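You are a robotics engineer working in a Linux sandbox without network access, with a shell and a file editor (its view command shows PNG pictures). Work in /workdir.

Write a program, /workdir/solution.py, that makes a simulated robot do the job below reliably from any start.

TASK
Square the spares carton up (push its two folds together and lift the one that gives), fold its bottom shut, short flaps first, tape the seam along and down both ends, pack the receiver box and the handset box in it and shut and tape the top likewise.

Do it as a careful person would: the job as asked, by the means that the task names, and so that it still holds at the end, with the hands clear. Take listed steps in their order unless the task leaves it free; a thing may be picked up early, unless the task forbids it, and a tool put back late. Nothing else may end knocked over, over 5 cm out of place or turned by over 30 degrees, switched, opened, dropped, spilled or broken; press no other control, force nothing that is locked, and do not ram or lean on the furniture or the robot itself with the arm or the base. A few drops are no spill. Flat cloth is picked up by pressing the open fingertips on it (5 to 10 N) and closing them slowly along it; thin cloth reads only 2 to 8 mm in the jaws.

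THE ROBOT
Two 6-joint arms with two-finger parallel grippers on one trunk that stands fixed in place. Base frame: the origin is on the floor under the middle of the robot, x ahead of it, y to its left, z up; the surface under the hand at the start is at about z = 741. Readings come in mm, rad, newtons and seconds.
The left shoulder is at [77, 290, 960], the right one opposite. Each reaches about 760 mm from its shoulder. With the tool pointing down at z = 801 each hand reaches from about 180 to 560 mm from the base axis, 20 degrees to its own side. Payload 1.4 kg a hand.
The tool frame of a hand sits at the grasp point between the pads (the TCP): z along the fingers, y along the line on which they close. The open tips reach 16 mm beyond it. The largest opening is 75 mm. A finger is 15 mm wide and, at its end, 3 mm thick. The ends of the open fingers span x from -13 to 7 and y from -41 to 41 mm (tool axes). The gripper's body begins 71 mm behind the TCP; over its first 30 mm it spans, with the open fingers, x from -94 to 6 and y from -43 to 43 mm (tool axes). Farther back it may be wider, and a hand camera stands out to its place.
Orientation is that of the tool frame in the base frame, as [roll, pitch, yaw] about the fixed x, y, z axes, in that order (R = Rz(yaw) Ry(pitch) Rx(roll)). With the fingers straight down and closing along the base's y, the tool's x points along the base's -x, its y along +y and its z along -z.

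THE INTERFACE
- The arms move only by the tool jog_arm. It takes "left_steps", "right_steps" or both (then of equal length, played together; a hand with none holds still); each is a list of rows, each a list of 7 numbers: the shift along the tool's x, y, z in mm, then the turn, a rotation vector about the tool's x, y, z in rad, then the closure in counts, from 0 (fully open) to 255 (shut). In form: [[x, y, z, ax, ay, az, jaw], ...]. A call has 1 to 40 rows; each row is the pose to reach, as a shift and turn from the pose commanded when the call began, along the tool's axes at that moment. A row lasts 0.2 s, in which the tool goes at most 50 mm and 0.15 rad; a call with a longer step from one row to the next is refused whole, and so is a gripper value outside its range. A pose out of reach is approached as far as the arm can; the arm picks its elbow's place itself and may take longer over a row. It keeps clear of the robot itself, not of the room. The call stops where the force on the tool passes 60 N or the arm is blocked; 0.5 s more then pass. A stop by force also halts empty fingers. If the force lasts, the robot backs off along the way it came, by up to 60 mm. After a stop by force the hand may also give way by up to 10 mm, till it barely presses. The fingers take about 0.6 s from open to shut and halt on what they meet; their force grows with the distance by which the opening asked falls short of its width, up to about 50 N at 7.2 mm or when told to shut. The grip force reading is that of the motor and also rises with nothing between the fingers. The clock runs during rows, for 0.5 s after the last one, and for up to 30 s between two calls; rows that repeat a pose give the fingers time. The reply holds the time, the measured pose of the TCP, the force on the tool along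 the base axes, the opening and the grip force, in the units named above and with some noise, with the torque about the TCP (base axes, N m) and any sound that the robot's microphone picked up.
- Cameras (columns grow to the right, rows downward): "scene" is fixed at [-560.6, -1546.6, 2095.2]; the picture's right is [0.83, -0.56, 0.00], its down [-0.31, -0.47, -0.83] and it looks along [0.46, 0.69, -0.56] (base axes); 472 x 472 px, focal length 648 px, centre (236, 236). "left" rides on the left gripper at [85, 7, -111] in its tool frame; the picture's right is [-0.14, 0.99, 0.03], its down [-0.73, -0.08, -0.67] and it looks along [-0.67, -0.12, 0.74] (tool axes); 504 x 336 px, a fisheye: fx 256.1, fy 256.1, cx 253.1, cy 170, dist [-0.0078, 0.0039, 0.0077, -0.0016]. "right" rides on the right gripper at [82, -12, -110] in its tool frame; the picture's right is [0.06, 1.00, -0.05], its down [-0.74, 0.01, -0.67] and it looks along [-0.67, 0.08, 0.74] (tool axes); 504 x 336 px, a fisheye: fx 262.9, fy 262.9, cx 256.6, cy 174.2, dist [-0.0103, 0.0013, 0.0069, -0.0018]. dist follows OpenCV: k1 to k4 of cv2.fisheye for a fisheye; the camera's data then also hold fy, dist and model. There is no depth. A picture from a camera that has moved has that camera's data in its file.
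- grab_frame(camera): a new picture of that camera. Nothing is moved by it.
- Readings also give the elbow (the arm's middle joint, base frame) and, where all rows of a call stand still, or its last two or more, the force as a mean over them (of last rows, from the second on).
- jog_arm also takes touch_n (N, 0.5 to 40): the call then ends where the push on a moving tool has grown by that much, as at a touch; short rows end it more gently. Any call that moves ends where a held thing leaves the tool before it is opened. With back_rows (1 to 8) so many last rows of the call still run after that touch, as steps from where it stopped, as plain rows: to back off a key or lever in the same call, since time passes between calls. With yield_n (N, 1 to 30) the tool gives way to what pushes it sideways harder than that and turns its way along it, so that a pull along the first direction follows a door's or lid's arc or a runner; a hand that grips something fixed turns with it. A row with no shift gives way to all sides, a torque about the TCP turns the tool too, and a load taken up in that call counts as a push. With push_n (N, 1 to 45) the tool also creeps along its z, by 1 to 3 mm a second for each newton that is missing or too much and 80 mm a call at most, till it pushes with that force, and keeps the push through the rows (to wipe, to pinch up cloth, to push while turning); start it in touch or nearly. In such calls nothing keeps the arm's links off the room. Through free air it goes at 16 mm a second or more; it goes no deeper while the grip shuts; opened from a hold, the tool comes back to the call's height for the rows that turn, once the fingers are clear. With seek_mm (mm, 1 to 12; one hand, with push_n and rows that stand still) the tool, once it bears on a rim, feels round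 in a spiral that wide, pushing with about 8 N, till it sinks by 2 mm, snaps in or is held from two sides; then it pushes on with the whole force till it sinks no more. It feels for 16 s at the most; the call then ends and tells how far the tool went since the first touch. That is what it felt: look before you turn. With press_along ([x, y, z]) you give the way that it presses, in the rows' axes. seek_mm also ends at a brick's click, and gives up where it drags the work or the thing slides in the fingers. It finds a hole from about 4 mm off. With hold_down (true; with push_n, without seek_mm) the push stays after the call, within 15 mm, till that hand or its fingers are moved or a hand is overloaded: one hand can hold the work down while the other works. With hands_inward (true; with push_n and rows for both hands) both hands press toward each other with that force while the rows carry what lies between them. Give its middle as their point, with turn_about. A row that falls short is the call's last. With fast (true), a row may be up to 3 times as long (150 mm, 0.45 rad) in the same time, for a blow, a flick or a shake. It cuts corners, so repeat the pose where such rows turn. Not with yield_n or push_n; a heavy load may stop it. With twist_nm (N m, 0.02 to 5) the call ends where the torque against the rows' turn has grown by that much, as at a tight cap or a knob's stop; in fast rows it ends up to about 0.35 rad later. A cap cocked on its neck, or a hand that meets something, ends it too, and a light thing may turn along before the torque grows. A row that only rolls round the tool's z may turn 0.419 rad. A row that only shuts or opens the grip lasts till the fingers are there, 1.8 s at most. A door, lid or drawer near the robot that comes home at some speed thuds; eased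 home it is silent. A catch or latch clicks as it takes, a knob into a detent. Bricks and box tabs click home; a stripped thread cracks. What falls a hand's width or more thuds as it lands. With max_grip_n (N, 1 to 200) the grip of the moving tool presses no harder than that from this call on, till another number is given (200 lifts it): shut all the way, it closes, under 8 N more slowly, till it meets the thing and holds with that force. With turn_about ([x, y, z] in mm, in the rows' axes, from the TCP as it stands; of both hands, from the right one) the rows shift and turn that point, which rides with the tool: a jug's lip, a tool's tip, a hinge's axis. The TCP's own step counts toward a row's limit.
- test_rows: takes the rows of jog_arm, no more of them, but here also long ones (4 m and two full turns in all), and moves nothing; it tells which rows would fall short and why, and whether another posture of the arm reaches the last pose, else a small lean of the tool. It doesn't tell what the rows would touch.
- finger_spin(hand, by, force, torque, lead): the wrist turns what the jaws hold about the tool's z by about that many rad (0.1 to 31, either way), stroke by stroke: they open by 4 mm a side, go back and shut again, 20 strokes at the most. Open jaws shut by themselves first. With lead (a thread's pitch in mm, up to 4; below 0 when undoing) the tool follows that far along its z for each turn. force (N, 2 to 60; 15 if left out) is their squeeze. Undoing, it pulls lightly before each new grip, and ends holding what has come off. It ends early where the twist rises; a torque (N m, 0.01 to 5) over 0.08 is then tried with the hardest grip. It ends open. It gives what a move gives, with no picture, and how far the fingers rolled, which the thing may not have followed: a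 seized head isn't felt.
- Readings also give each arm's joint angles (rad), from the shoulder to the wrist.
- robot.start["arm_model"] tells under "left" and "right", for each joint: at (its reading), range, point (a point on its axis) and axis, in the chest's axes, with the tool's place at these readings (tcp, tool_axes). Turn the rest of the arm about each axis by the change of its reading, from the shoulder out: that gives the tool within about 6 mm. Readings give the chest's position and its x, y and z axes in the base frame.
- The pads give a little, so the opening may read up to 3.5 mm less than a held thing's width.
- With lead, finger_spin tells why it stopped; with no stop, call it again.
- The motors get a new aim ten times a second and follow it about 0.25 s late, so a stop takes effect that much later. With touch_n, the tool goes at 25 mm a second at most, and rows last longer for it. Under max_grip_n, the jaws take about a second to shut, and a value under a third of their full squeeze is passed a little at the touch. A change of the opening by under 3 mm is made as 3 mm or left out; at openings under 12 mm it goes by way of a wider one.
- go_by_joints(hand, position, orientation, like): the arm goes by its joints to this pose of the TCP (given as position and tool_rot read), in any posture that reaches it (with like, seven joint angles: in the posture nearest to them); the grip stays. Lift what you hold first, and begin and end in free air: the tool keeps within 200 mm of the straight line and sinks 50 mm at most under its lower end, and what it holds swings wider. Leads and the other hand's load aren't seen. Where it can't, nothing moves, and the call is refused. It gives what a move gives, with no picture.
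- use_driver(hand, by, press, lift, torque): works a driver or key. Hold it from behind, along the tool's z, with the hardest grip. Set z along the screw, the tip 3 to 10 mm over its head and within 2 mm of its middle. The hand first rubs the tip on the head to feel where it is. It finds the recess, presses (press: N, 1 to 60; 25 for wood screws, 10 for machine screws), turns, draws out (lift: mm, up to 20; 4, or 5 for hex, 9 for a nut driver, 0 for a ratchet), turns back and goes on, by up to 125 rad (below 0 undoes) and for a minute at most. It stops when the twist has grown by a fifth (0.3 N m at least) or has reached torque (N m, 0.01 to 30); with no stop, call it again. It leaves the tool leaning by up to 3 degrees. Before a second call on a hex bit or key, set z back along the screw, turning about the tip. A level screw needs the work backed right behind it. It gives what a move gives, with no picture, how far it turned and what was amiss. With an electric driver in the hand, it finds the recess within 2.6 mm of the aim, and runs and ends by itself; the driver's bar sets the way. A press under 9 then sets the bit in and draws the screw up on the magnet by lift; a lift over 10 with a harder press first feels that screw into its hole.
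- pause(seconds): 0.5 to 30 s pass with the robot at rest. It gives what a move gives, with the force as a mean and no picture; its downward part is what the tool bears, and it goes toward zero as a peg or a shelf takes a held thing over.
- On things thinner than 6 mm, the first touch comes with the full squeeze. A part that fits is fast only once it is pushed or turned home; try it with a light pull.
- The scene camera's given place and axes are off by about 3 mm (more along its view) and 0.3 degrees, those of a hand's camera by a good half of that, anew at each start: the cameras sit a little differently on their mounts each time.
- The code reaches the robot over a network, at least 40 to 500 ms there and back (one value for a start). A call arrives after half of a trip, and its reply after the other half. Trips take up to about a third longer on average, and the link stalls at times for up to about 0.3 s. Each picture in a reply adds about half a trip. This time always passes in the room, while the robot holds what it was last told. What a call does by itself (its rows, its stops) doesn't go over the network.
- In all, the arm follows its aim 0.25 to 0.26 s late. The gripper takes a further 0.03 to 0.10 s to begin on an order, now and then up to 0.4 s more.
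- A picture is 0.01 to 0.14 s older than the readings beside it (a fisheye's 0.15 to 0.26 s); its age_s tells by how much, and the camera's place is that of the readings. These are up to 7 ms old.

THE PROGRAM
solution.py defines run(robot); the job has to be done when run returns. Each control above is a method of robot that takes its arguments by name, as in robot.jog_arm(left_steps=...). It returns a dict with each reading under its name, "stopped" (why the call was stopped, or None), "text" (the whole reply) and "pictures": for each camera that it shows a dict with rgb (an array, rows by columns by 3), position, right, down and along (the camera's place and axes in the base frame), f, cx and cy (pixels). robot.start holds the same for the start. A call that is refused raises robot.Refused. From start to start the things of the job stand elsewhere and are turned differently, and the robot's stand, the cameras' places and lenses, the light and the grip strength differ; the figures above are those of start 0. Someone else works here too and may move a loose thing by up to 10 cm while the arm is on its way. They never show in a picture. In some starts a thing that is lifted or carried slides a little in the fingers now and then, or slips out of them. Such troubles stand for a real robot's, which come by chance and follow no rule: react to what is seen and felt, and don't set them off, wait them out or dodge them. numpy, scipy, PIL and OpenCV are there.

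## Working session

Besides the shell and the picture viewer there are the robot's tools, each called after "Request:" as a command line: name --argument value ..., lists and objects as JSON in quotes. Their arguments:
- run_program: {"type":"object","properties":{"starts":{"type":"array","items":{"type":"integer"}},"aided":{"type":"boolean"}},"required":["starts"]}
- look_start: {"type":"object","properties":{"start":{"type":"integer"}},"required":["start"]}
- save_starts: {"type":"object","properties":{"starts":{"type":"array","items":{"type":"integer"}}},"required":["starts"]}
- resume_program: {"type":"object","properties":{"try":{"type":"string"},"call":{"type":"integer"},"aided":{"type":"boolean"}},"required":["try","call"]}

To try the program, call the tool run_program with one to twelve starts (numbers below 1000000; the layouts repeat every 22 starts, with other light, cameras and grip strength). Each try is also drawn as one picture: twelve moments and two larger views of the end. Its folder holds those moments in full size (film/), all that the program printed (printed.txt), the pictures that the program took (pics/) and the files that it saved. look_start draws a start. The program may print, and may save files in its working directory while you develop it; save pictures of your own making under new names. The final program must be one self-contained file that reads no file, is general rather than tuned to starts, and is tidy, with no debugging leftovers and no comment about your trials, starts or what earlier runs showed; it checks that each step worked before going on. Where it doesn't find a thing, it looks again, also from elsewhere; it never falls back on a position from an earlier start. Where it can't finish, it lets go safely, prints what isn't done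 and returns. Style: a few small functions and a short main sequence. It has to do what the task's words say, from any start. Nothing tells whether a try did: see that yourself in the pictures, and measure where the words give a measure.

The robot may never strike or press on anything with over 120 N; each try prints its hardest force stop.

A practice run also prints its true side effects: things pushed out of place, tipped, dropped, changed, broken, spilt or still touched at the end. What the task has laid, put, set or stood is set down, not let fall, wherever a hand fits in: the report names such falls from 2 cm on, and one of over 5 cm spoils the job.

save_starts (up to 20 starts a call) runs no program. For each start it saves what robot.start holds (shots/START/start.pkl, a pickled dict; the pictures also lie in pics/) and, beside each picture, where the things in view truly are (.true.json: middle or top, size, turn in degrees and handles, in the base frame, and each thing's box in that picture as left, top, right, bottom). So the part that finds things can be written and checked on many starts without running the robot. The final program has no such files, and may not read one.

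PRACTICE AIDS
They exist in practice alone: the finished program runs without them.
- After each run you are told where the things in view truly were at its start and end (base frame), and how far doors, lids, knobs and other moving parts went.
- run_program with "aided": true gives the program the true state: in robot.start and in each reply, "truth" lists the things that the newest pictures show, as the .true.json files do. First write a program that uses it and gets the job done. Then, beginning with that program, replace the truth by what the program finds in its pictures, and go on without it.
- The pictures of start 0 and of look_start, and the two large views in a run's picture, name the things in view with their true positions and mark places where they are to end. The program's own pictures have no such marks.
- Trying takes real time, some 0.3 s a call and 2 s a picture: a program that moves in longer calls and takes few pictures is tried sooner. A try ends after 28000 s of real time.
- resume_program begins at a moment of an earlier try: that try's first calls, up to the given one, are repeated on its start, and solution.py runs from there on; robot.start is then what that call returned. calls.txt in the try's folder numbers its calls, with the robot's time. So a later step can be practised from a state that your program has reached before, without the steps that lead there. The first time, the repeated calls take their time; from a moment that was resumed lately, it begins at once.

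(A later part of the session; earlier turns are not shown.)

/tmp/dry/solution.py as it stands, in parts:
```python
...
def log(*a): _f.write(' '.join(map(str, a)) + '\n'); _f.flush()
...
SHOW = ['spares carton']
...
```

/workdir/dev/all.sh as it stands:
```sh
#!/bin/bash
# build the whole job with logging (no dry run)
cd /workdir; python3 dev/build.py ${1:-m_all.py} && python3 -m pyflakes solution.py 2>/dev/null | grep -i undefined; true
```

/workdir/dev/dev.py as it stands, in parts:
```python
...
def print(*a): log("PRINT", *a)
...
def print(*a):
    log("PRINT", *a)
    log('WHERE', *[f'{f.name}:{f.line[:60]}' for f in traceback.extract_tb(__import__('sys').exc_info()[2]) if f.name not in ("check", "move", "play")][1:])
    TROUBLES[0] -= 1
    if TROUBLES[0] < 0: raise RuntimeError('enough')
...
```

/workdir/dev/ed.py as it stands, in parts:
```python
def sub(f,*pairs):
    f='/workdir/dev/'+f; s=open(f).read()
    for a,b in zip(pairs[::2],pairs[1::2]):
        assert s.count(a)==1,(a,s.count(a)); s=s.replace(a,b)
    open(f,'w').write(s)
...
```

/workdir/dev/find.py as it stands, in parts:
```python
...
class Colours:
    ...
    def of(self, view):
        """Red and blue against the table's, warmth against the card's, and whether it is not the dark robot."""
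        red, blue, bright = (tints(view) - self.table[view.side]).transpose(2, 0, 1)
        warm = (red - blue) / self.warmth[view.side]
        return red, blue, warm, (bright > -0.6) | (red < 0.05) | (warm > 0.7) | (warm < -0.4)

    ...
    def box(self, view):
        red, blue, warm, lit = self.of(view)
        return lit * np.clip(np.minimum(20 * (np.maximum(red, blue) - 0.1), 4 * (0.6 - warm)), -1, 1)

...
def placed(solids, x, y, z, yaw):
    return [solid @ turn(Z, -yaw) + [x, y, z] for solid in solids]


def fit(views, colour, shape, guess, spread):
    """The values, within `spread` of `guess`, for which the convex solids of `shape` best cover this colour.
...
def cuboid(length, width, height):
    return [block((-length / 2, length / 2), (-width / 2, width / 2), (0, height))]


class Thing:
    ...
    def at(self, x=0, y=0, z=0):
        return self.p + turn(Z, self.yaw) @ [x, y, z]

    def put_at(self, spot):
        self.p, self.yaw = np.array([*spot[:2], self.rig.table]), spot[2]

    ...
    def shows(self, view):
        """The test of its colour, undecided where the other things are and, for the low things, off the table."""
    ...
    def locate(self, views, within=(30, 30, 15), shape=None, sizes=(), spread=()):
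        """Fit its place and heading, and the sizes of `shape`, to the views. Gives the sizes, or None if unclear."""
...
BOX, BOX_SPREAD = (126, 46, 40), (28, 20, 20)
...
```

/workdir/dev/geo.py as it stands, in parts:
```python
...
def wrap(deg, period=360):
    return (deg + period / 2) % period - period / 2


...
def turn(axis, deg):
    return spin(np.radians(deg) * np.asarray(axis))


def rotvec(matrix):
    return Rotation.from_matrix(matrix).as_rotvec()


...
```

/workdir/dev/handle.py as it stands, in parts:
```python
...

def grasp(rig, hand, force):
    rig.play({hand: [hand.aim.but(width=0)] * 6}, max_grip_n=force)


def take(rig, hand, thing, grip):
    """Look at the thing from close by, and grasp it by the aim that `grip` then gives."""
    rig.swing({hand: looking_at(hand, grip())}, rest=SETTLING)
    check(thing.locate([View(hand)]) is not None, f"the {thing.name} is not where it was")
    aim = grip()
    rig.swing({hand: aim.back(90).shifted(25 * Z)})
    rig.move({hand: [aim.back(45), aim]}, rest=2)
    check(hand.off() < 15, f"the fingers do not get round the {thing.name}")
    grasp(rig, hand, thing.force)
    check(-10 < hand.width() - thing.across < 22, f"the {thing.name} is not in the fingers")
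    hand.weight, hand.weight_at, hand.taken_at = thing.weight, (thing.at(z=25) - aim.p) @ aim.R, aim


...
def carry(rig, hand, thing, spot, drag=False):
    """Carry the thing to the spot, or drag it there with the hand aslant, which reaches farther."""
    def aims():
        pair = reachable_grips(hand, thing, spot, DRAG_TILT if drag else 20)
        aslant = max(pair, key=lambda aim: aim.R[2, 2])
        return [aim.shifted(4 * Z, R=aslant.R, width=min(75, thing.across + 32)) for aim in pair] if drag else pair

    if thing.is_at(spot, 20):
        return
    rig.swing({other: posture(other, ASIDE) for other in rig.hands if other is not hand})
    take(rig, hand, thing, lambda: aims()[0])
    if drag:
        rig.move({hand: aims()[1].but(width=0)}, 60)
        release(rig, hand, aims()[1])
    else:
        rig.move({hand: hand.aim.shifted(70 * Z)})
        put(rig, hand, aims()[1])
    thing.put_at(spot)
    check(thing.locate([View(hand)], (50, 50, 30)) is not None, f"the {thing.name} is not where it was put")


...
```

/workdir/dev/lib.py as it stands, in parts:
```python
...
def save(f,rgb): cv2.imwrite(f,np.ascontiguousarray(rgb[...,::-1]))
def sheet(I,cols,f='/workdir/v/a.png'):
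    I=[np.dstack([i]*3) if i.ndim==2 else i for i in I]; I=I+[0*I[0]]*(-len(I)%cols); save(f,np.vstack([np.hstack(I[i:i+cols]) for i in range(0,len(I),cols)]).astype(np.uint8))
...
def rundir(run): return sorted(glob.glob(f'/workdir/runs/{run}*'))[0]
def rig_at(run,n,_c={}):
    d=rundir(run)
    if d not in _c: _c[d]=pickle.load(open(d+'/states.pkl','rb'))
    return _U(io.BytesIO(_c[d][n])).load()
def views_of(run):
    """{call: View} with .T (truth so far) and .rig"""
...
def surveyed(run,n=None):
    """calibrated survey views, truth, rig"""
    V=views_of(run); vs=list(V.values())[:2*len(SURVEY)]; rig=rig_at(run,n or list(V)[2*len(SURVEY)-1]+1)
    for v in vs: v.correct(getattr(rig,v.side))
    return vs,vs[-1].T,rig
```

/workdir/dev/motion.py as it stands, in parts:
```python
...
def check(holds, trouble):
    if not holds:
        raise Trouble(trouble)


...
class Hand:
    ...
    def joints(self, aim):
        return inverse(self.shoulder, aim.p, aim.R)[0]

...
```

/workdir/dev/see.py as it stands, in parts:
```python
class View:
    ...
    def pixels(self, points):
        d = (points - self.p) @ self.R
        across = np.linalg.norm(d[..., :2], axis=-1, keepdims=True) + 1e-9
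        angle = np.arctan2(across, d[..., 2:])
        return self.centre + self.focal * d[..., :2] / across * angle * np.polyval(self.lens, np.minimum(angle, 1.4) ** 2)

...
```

View /workdir/runs/103_start127/pics/065_left.png

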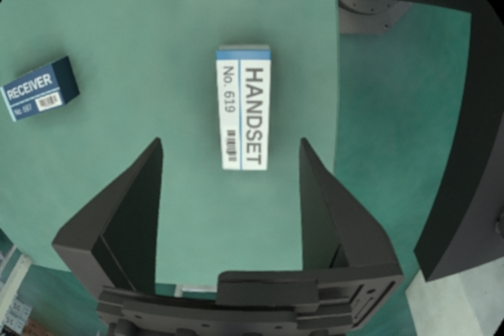

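```bash
cd /workdir && cat dev/m_all.py dev/build.py dev/m_cal.py dev/mk.py dev/sum.sh; df -h /workdir | tail -1
```

```text
def main(rig): job(rig)
SHOW+=['receiver box','handset box','blue tape gun']
#!/usr/bin/env python3
"""build.py main.py [try call]"""
import sys,pickle,base64,glob,os
os.chdir('/workdir/dev')
parts=[p for p in open('PARTS').read().split()]
src=''.join(open(p).read() for p in parts)+open('dev.py').read()
if len(sys.argv)>2:
    d=glob.glob(f'../runs/{sys.argv[2]}*')[0]; n=int(sys.argv[3])
    st=pickle.load(open(d+'/states.pkl','rb'))[n]
    src+=f'RESUME_N={n}\nRESUME={base64.b64encode(st)!r}\n'
else: src+='RESUME_N=0\nRESUME=None\n'
src+=open(sys.argv[1]).read()
compile(src,'solution.py','exec'); open('../solution.py','w').write(src)
POSES= [[323.0, 246.0, 964.0, -46.0, 29.0, 7.0], [304.0, 235.0, 928.0, -60.0, 17.0, 13.0], [315.0, 299.0, 955.0, -40.0, 22.0, 30.0], [341.0, 329.0, 975.0, -55.0, 25.0, 13.0], [410.0, 250.0, 1023.0, -55.0, 31.0, 43.0], [500.0, 251.0, 1024.0, -57.0, 51.0, 22.0], [360.0, 385.0, 885.0, -64.0, 21.0, -4.0], [297.0, 440.0, 972.0, -36.0, 32.0, 19.0], [308.0, 240.0, 976.0, -55.0, 50.0, 18.0], [303.0, 351.0, 945.0, -36.0, 41.0, -12.0], [434.0, 215.0, 944.0, -61.0, 42.0, -7.0], [416.0, 248.0, 948.0, -20.0, 40.0, 14.0], [463.0, 194.0, 1021.0, -31.0, 60.0, 28.0], [394.0, 211.0, 986.0, -28.0, 38.0, 71.0], [432.0, 228.0, 947.0, -95.0, 13.0, -13.0], [322.0, 202.0, 1025.0, -15.0, 56.0, -5.0], [340.0, 182.0, 990.0, -25.0, 53.0, -37.0], [294.0, 194.0, 916.0, -70.0, 64.0, -85.0]]
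def main(rig):
    L,Rh=rig.left,rig.right; look=lambda c='scene':rig.robot.grab_frame(camera=c)
    rig.swing({L:Aim([300,330,960],pointing(0,10),0),Rh:Aim([300,-330,960],pointing(0,10),0)}); look(); look('left'); look('right')
    for x,y,z,a,p,r in POSES:
        rig.swing({L:Aim([x,y,z],pointing(a,p,r),0),Rh:Aim([x,-y,z],pointing(-a,p,-r),0)}); rig.robot.pause(seconds=.5); look('left'); look('right')
"""mk.py run call 'steps': resume build for an old rig"""
exec(open('/workdir/dev/lib.py').read())
s=sys.argv[1]; rig,vs=pickle.load(open(f'/workdir/v/{s}.pk','rb'))
open('/workdir/dev/m.py','w').write(f'''def main(rig):
    rig.gun.__class__=Gun; rig.gun.lay(0); rig.free=np.unpackbits(np.frombuffer({np.packbits(rig.free>0).tobytes()!r},np.uint8))[:rig.top.size].reshape(rig.top.shape)*rig.top
    TROUBLES[0]=2; let_go(rig); look_round(rig); {sys.argv[3]}; peek(rig); log('DONE')
SHOW+=['blue tape gun']
''')
os.system(f'python3 /workdir/dev/build.py m.py {s} {sys.argv[2]}')
#!/bin/bash
# sum.sh [run]: outcome of each try of a run
cd /workdir; N=${1:-$(ls runs | tail -1 | cut -d_ -f1)}; date
for R in runs/${N}_*; do echo "--- $R $(grep '^#' $R/log.txt | tail -1 | cut -d' ' -f1-3)"; awk '/^#/{c=$1} /^(PRINT|WHERE|DONE|[A-Za-z]*Error)/{print c, $0} /TEXT/{t=$0; sub(/.*TEXT/,"",t); if (t !~ /^ heard: (rip|snap|, )*$/) print $1,$2,t}' $R/log.txt | cut -c1-260; done
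/dev/vda        252G   20G   63G  24% /
```

```bash
cd /workdir && cat > dev/m.py <<'E'
def main(rig): TROUBLES[0]=0; job(rig)
SHOW+=['receiver box','handset box','blue tape gun']
E
dev/all.sh m.py
```

```text
(no output)
```

Request:
run_program --starts '[127]' --aided true

```text
start 127: the program ran to its end; ended at 115 s after 53 calls; force stops 0; side effects: none; picture: runs/104_start127/film.png
truly, at the start (base frame, mm): spares carton middle [468.0, -112.0, 748.0], turned -122.0 degrees; receiver box middle [656.0, 91.0, 764.0], turned 177.0 degrees; spares carton inside top [430.0, -89.0, 820.0], turned -122.0 degrees; handset box middle [401.0, 180.0, 761.0], turned 81.0 degrees; spares carton back bottom flap middle [321.0, -186.0, 757.0], turned to 0.0 degrees (shut 90.0, open 0.0); spares carton right bottom flap middle [308.0, -213.0, 750.0], turned to -0.0 degrees (shut 90.0, open 0.0); spares carton back wall middle [394.0, -231.0, 757.0], turned to 178.0 degrees (shut 90.0, open 0.0); spares carton right wall middle [378.0, -257.0, 750.0], turned to 2.0 degrees (shut 90.0, open 0.0); spares carton front bottom flap middle [394.0, -67.0, 748.0], turned to 0.0 degrees (shut 90.0, open 0.0); spares carton left bottom flap middle [413.0, -43.0, 754.0], turned to 0.0 degrees (shut 90.0, open 0.0); spares carton back top flap middle [467.0, -277.0, 757.0], turned to 0.0 degrees (shut 90.0, open 0.0); spares carton right top flap middle [448.0, -300.0, 750.0], turned to -0.0 degrees (shut 90.0, open 0.0); spares carton left wall middle [483.0, -87.0, 754.0], turned to 2.0 degrees (shut 90.0, open 0.0); spares carton front top flap middle [541.0, -158.0, 748.0], turned to 0.0 degrees (shut 90.0, open 0.0); spares carton left top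 flap middle [554.0, -130.0, 754.0], turned to 0.0 degrees (shut 90.0, open 0.0)
truly, at the end (base frame, mm): spares carton middle [468.0, -112.0, 748.0], turned -122.0 degrees; receiver box middle [656.0, 91.0, 764.0], turned 177.0 degrees; spares carton inside top [430.0, -89.0, 820.0], turned -122.0 degrees; handset box middle [401.0, 180.0, 761.0], turned 81.0 degrees; spares carton left bottom flap middle [413.0, -43.0, 754.0], turned to 0.0 degrees (shut 90.0, open 0.0); spares carton front bottom flap middle [394.0, -67.0, 748.0], turned to 0.0 degrees (shut 90.0, open 0.0); spares carton left wall middle [483.0, -87.0, 754.0], turned to 2.0 degrees (shut 90.0, open 0.0); spares carton right wall middle [378.0, -257.0, 750.0], turned to 2.0 degrees (shut 90.0, open 0.0); spares carton back wall middle [394.0, -231.0, 757.0], turned to 178.0 degrees (shut 90.0, open 0.0); spares carton right bottom flap middle [308.0, -213.0, 750.0], turned to -0.0 degrees (shut 90.0, open 0.0); spares carton right top flap middle [448.0, -300.0, 750.0], turned to -0.0 degrees (shut 90.0, open 0.0); spares carton left top flap middle [554.0, -130.0, 754.0], turned to 0.0 degrees (shut 90.0, open 0.0); spares carton back bottom flap middle [321.0, -186.0, 757.0], turned to 0.0 degrees (shut 90.0, open 0.0); spares carton back top flap middle [467.0, -277.0, 757.0], turned to 0.0 degrees (shut 90.0, open 0.0); spares carton front top flap middle [541.0, -158.0, 748.0], turned to 0.0 degrees (shut 90.0, open 0.0); blue tape gun middle [503.0, -539.0, 775.0], turned 76.0 degrees
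truly, parts that move: spares carton back bottom flap turns from 90 (shut) to 0 (open) degrees: 0 at the start, 0 to 0 on the way, 0 at the end; spares carton right bottom flap turns from 90 (shut) to 0 (open) degrees: -0 at the start, -0 to -0 on the way, -0 at the end; spares carton back wall turns from 90 (shut) to 0 (open) degrees: 178 at the start, 178 to 178 on the way, 178 at the end; spares carton right wall turns from 90 (shut) to 0 (open) degrees: 2 at the start, 2 to 2 on the way, 2 at the end; spares carton front bottom flap turns from 90 (shut) to 0 (open) degrees: 0 at the start, 0 to 0 on the way, 0 at the end; spares carton left bottom flap turns from 90 (shut) to 0 (open) degrees: 0 at the start, 0 to 0 on the way, 0 at the end; spares carton back top flap turns from 90 (shut) to 0 (open) degrees: 0 at the start, 0 to 0 on the way, 0 at the end; spares carton right top flap turns from 90 (shut) to 0 (open) degrees: -0 at the start, -0 to -0 on the way, -0 at the end
```

```bash
cd /workdir && grep -n "SEEN\|SIZES\|PRINT" runs/104_start127/log.txt | cut -c1-160; cat > dev/t46.py <<'E'
exec(open('/workdir/dev/lib.py').read())
V=views_of('104_start127'); k=list(V)[-1]; v=V[k]; rig=v.rig; C=rig.colours
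print(C.table,C.warmth)
np.set_printoptions(precision=2)
print(C.table,C.warmth)
red,blue,warm,lit=C.of(v)
for n,(y,x) in dict(box=(120,222),box2=(150,240),table=(100,150),table2=(220,230),blue=(55,235)).items(): print(n,v.rgb[y,x],red[y,x].round(2),blue[y,x].round(2),warm[y,x].round(2),lit[y,x])
g=lambda a:(127+127*np.clip(a,-1,1))
sheet([v.rgb,g(C.box(v)),g(rig.boxes[1].shows(v)),g(warm),g(4*red),g(4*blue)],3)
E
python3 dev/t46.py
```

```text
39:   SEEN carton [ 425.5 -168.8] 57.7 err [-5.   3.2] -0.6 clarity 0.92
40:   SEEN tape gun [ 487.  -538.7] 76.8 err [-16.    0.3] 0.8 clarity 0.93
41:   SEEN box [658.4  88.4] -4.5 clarity 0.85
42:   SIZES [107.   51.3  33.7]
43:   SEEN box [409.7 185.4] 78.8 clarity 0.83
44:   SIZES [134.   41.3  33.2]
45:   SEEN box [658.9  88.4] -4.6 clarity 0.85
46:   SIZES [107.7  51.1  34.4]
47:   SEEN box [409.5 185.5] 79.1 clarity 0.83
48:   SIZES [133.8  40.4  34. ]
52:   SEEN handset box [409.5 185.5] 79.1 err [8.5 5.5] -1.9 clarity 0.40
53:PRINT Trouble: the handset box is not where it was.
{'left': array([-0.3, -0.1,  5.1], dtype=float32), 'right': array([-0.2,  0. ,  5. ], dtype=float32)} {'left': np.float64(0.6067749112844467), 'right': np.float64(0.6437843423336744)}
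{'left': array([-0.3 , -0.12,  5.08], dtype=float32), 'right': array([-0.19,  0.01,  4.98], dtype=float32)} {'left': np.float64(0.6067749112844467), 'right': np.float64(0.6437843423336744)}
box [220 230 221] 0.26 0.08 0.29 True
box2 [159 187 193] 0.15 0.14 0.02 True
table [114 150 132] 0.03 -0.01 0.07 True
table2 [114 154 137] 0.0 0.0 0.0 True
blue [118 161 189] -0.0 0.27 -0.45 True
```

View /workdir/v/a.png

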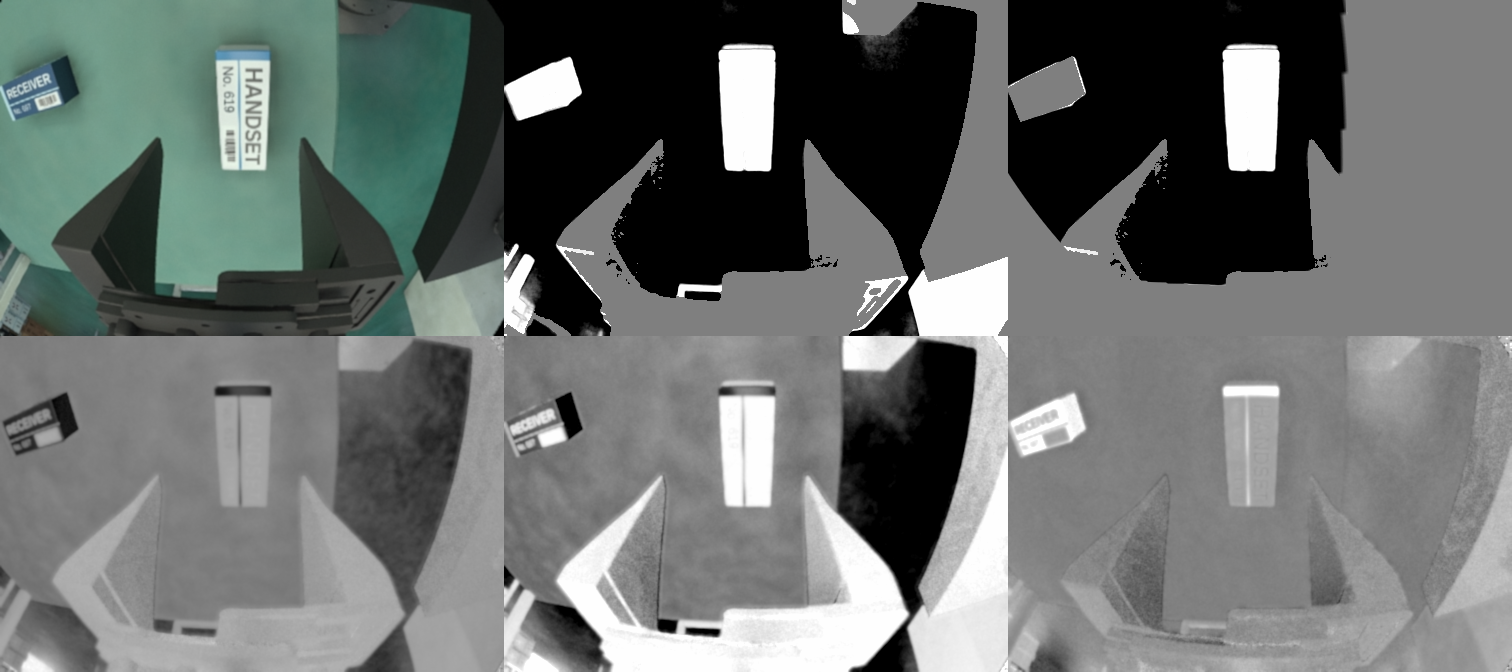

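```bash
cd /workdir && cat > dev/t46.py <<'E'
exec(open('/workdir/dev/lib.py').read())
V=views_of('104_start127'); k=list(V)[-1]; v=V[k]; rig=v.rig; C=rig.colours; b=rig.boxes[1]
print(rig.table, v.T['handset box'], v.T['receiver box']['size'])
for h in rig.hands: print(h.zero,h.mount,h.shoulder[0],np.degrees(rotvec(h.shoulder[1])))
print(v.p,v.joints)
x,c=fit([v],b.shows,lambda *x:placed(b.solids,*x[:2],rig.table,x[2]),b.spot,(30,30,15)); print(x,c)
im=v.rgb.copy()
for s in placed(b.solids,*x[:2],rig.table,x[2]):
    P=np.vstack([np.linspace(a,bb,12) for a in s for bb in s]); cv2.polylines(im,[cv2.convexHull(np.int32(v.pixels(P)*16))],True,(255,0,0),1,cv2.LINE_AA,4)
x,c=fit([v],b.shows,lambda *x:placed(b.solids,*x),[*b.p,b.yaw],(30,30,40,15)); print(x,c)
x,c=fit([v],b.shows,lambda *x:placed(cuboid(*v.T['handset box']['size']),*x),[*b.p,b.yaw],(30,30,40,15)); print(x,c)
x,c=fit([v],b.shows,lambda *x:placed(cuboid(*x[3:]),*x[:2],rig.table,x[2]),[*b.spot,*BOX],(30,30,15,*BOX_SPREAD)); print(x,c)
save('/workdir/v/a.png',cv2.resize(im,None,fx=2,fy=2))
E
python3 dev/t46.py
```

```text
745.0317083498243 {'name': 'handset box', 'centre': [401.0, 180.0, 761.0], 'size': [134.0, 50.0, 30.0], 'yaw': 81.0, 'tilt': 0, 'foot_top_z': [746.0, 776.0]} [114.0, 54.0, 36.0]
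[-1.7  0.7  0.3 -2.7  0.1  1.1] [-0.   0.1 -0.4 -0.  -0.1  0. ] [ 62.7 315.5 971.7] [0.  0.1 0. ]
[-1.5  0.6  0.6  1.7 -0.8 -0.6] [ 1.9 -1.2 -2.6 -0.  -0.   0. ] [  64.  -283.8  967.9] [-0.  -0.1  0. ]
[ 375.4   73.9 1019.6] [ -18.2   22.6    3.9   65.1   -0.1 -100.1]
[405.2 183.5  76.6] 0.4020171
[402.9 178.7 773.4  80.4] 0.68409437
[405.3 183.3 748.9  78.8] 0.943391
[404.1 179.3  79.  123.1  48.3  45.3] 0.9426771
```

View /workdir/v/a.png

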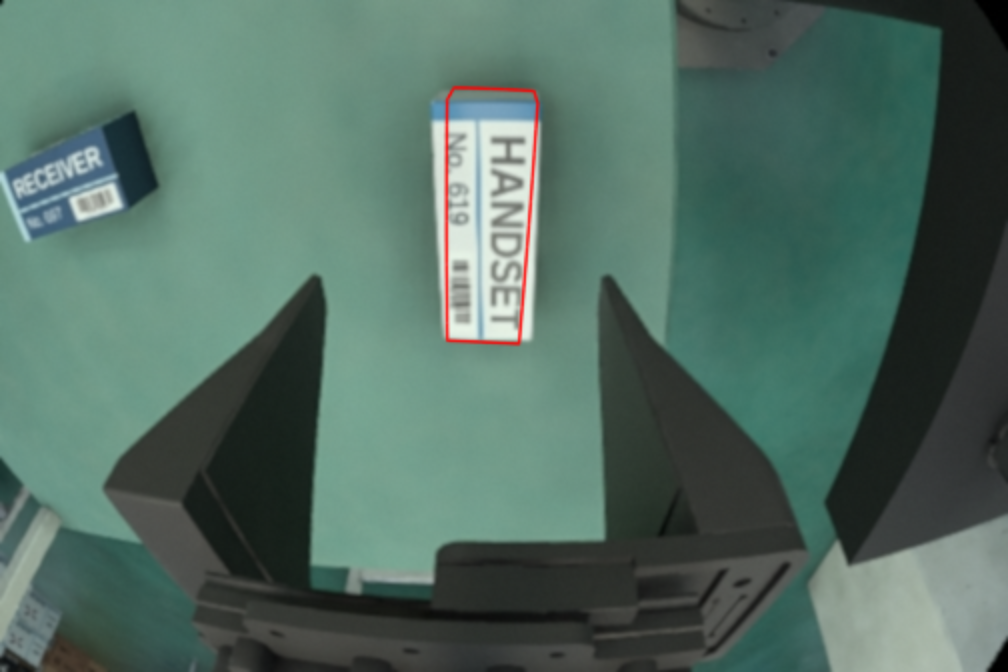

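```bash
cd /workdir && cat > dev/t46.py <<'E'
exec(open('/workdir/dev/lib.py').read())
vs,T,rig=surveyed('104_start127'); b=rig.boxes[1]
middle=b.at(z=15)
views = [view for view in vs if (abs(view.pixels(middle) - view.centre) < 1.2 * view.centre).all()]
views = sorted(views, key=lambda view: np.linalg.norm(middle - view.p))[:10]
I=[];J=[]
g=lambda a:np.dstack([(127+127*np.clip(a,-1,1))]*3).astype(np.uint8)
for v in views:
  print(v.side,v.joints.round(),v.p.round(),v.pixels(middle).round())
  for im,L in ((v.rgb.copy(),I),(g(b.shows(v)),J)):
    for s in placed(b.solids,*b.p,b.yaw):
        P=np.vstack([np.linspace(a,bb,12) for a in s for bb in s]); cv2.polylines(im,[cv2.convexHull(np.int32(v.pixels(P)*16))],True,(255,0,0),1,cv2.LINE_AA,4)
    L.append(cv2.resize(cv2.getRectSubPix(im,(140,140),tuple(map(float,v.pixels(middle).clip(0,[503,335])))),None,fx=2,fy=2))
sheet(I+J,5)
E
python3 dev/t46.py
```

```text
left [ -5.  22.  45. -57. -70. -90.] [300. 190. 997.] [530. 278.]
left [-25.  15. -10.  75.   0.   0.] [ 294.  217. 1105.] [270.  34.]
left [ 35. -30.  60.  -1. -70.  74.] [ 327.  470. 1012.] [36. 29.]
left [ 35. -15.  40.  65. -65.   5.] [ 160.  327. 1049.] [368.  83.]
left [-20.  41. -52.  76.  15.  60.] [ 508.  272. 1158.] [37. 81.]
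left [ 20.  15. -10.  75.   0.   0.] [ 297.  409. 1104.] [74.  7.]
left [15. -0. 10. 75. -0. -0.] [ 227.  368. 1100.] [108.  82.]
right [  5.  22.  45. -57.  70.  90.] [ 307. -174. 1001.] [97. 13.]
left [-40. -36.  25.  45.  10. -50.] [ 149.  144. 1132.] [427.   0.]
left [ 35.  14.  55. -59. -45.  80.] [395. 585. 980.] [ 49. 291.]
```

View /workdir/v/a.png

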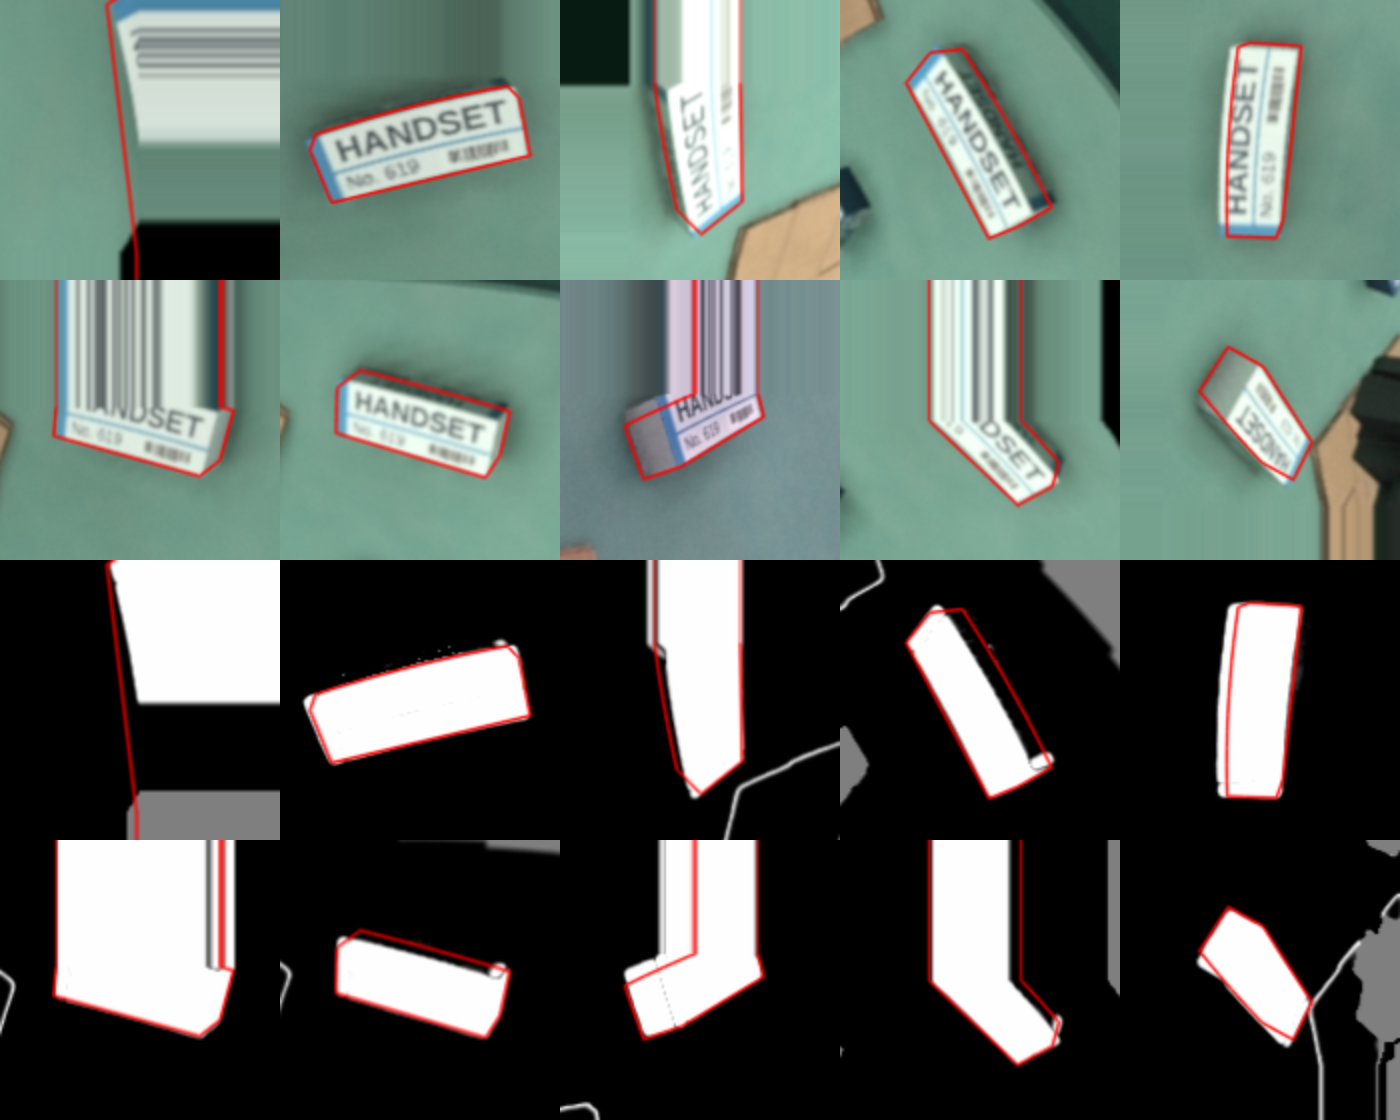

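```bash
cd /workdir && cat > dev/t47.py <<'E'
exec(open('/workdir/dev/lib.py').read())
import re
from multiprocessing import Pool
def f(s):
  out=[]
  try:
    L=open(rundir(s)+'/log.txt').read().split('\n'); todo=[]; n=who=None
    for l in L:
        m=re.match(r'#(\d+) (\w+)',l)
        if m: n,who=int(m[1]),m[2]
        m=re.match(r'   SEEN (\w+ box)',l)
        if m and who in('take','release'): todo.append((n+1,who,m[1]))
    V=views_of(s)
    for n,who,name in todo:
        v=V[n]; rig=rig_at(s,n+1); b=[b for b in rig.boxes if b.name==name][0]; t=v.T[name]; spot=b.spot; S=b.solids
        l,w,h=np.ptp(S[0],axis=0); r=[]
        for size in ((),(lambda l,w:cuboid(l,w,h),(l+4,w+4),(8,8))):
            b.put_at(spot); b.solids=S; b.locate([v],(30,30,15),*size)
            r.append([*((b.p-t['centre'])@turn(Z,t['yaw']))[:2],wrap(b.yaw-t['yaw'],180),b.clarity*100,*(np.ptp(b.solids[0],axis=0)-t['size'])[:2]])
        out.append((s,n,who,name,t['tilt'],np.array(r)))
  except Exception as e: print(s,repr(e))
  return out
R=[os.path.basename(d) for p in('098','100','104') for d in sorted(glob.glob(f'/workdir/runs/{p}_*'))]
O=sum(Pool(2,maxtasksperchild=1).map(f,R,chunksize=1),[])
A=np.array([o[-1] for o in O]); print(len(A),'rms\n',np.sqrt((A**2).mean(0)),'\nmin clarity',np.sort(A[:,:,3],0)[:8].T)
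for o in O:
    r=o[-1]
    if r[:,3].min()<70 or abs(r[0,:3]-r[1,:3]).max()>2.5: print(*o[:-1],*r)
E
time python3 dev/t47.py
```

```text
104_start127 KeyError(54)
106 rms
 [[ 9.1  4.5  1.7 92.6  1.8  2.1]
 [ 8.8  4.5  1.7 93.5  2.3  1.9]] 
min clarity [[64.3 76.2 79.4 81.9 85.1 86.4 87.1 87.9]
 [84.8 89.9 90.4 91.2 91.7 91.7 91.8 91.9]]
098_start25 74 release handset box 0 [-0.9 -0.4 -2.6 64.3  2.8  4.6] [-3.2  1.3 -2.6 89.9 -1.1  0.6]
100_start113 65 take handset box 0 [-0.2 -1.6 -0.3 86.4  2.4  3.6] [ 2.4 -1.1 -1.8 93.  -1.5  0.3]
100_start113 74 release handset box 0 [-16.5   1.4   0.4  76.2   2.4   3.6] [-8.6  2.2 -1.4 90.4 -1.6  0.5]
real	0m32.392s
user	0m49.734s
sys	0m5.838s
```

```bash
cd /workdir/dev && mkdir -p bak2 && cp geo.py motion.py see.py find.py handle.py job.py bak2/ && python3 - <<'E'
from ed import *
sub('handle.py','''def grasp(rig, hand, force):''','''def in_sight(hand, thing, within):
    """Whether the hand's camera finds the thing. A box is sized anew, since its shaded sides show badly from afar."""
    *size, height = np.ptp(thing.solids[0], axis=0)
    shape = (lambda *size: cuboid(*size, height), np.add(size, 4), (10, 10)) if thing in hand.rig.boxes else ()
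    return thing.locate([View(hand)], within, *shape) is not None


def grasp(rig, hand, force):''',
'check(thing.locate([View(hand)]) is not None, f"the','check(in_sight(hand, thing, (30, 30, 15)), f"the',
'check(thing.locate([View(hand)], (50, 50, 30)) is not None, f"the','check(in_sight(hand, thing, (50, 50, 30)), f"the')
E
cat > t46.py <<'E'
exec(open('/workdir/dev/lib.py').read())
V=views_of('104_start127'); k=list(V)[-1]; v=V[k]; rig=v.rig; b=rig.boxes[1]
View=lambda h:v
print(in_sight(rig.left,b,(30,30,15)),b.spot,b.clarity,np.ptp(b.solids[0],axis=0))
E
python3 t46.py; cd ..; for r in runs/09[4-8]_* runs/100_*; do [ -f $r/log.txt ] && grep -h "^PRINT" $r/log.txt; done | sort | uniq -c | sort -rn; ls -d runs/09[4-8]_* runs/100_* | wc -l; cat runs/099_*/printed.txt runs/103_*/printed.txt | sort | uniq -c | sort -rn | cut -c1-120
```

```text
True [405.3 183.6  78.9] 0.9432068 [132.3  50.6  34. ]
     19 PRINT Trouble: a move was stopped.
     12 PRINT Trouble: the tape gun has slipped in the fingers.
      9 PRINT Trouble: the handset box does not go in.
      7 PRINT Trouble: the carton does not look as it should.
      4 PRINT Trouble: the tape gun is not where it was.
      4 PRINT Trouble: the handset box is out of reach.
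      4 PRINT Trouble: the handset box is not where it was.
      4 PRINT Trouble: the fingers do not get round the tape gun.
      3 PRINT Trouble: the tape gun is out of reach.
      3 PRINT Trouble: the handset box is not in the fingers.
      3 PRINT Trouble: the fingers do not get round the receiver box.
      3 PRINT Trouble: the carton does not slide.
      2 PRINT Trouble: the tape gun sits badly in the fingers.
      2 PRINT Trouble: the long flap sticks.
      2 PRINT Trouble: the fingers do not get round the handset box.
      1 PRINT Trouble: the short flaps stick.
      1 PRINT Trouble: the receiver box is not in the fingers.
52
     19 The carton is packed and taped.
      7 Trouble: the tape gun sits badly in the fingers.
      6 Trouble: a move was stopped.
      5 Trouble: the tape gun is out of reach.
      5 Trouble: the tape gun has slipped in the fingers.
      5 Trouble: the handset box is not where it was.
      3 Trouble: the fingers do not get round the receiver box.
      1 Trouble: the receiver box does not go in.
      1 Trouble: the handset box is not in the fingers.
      1 Trouble: the fingers do not get round the handset box.
      1 Giving up: a step keeps failing. Not done: shutting and taping the top, putting the tape gun back.
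      1 Giving up: a step keeps failing. Not done: making room, squaring the carton up, shutting and taping the bottom, 
```

```bash
cd /workdir && dev/all.sh && tail -3 solution.py
```

```text
RESUME=None
def main(rig): job(rig)
SHOW+=['receiver box','handset box','blue tape gun']
```

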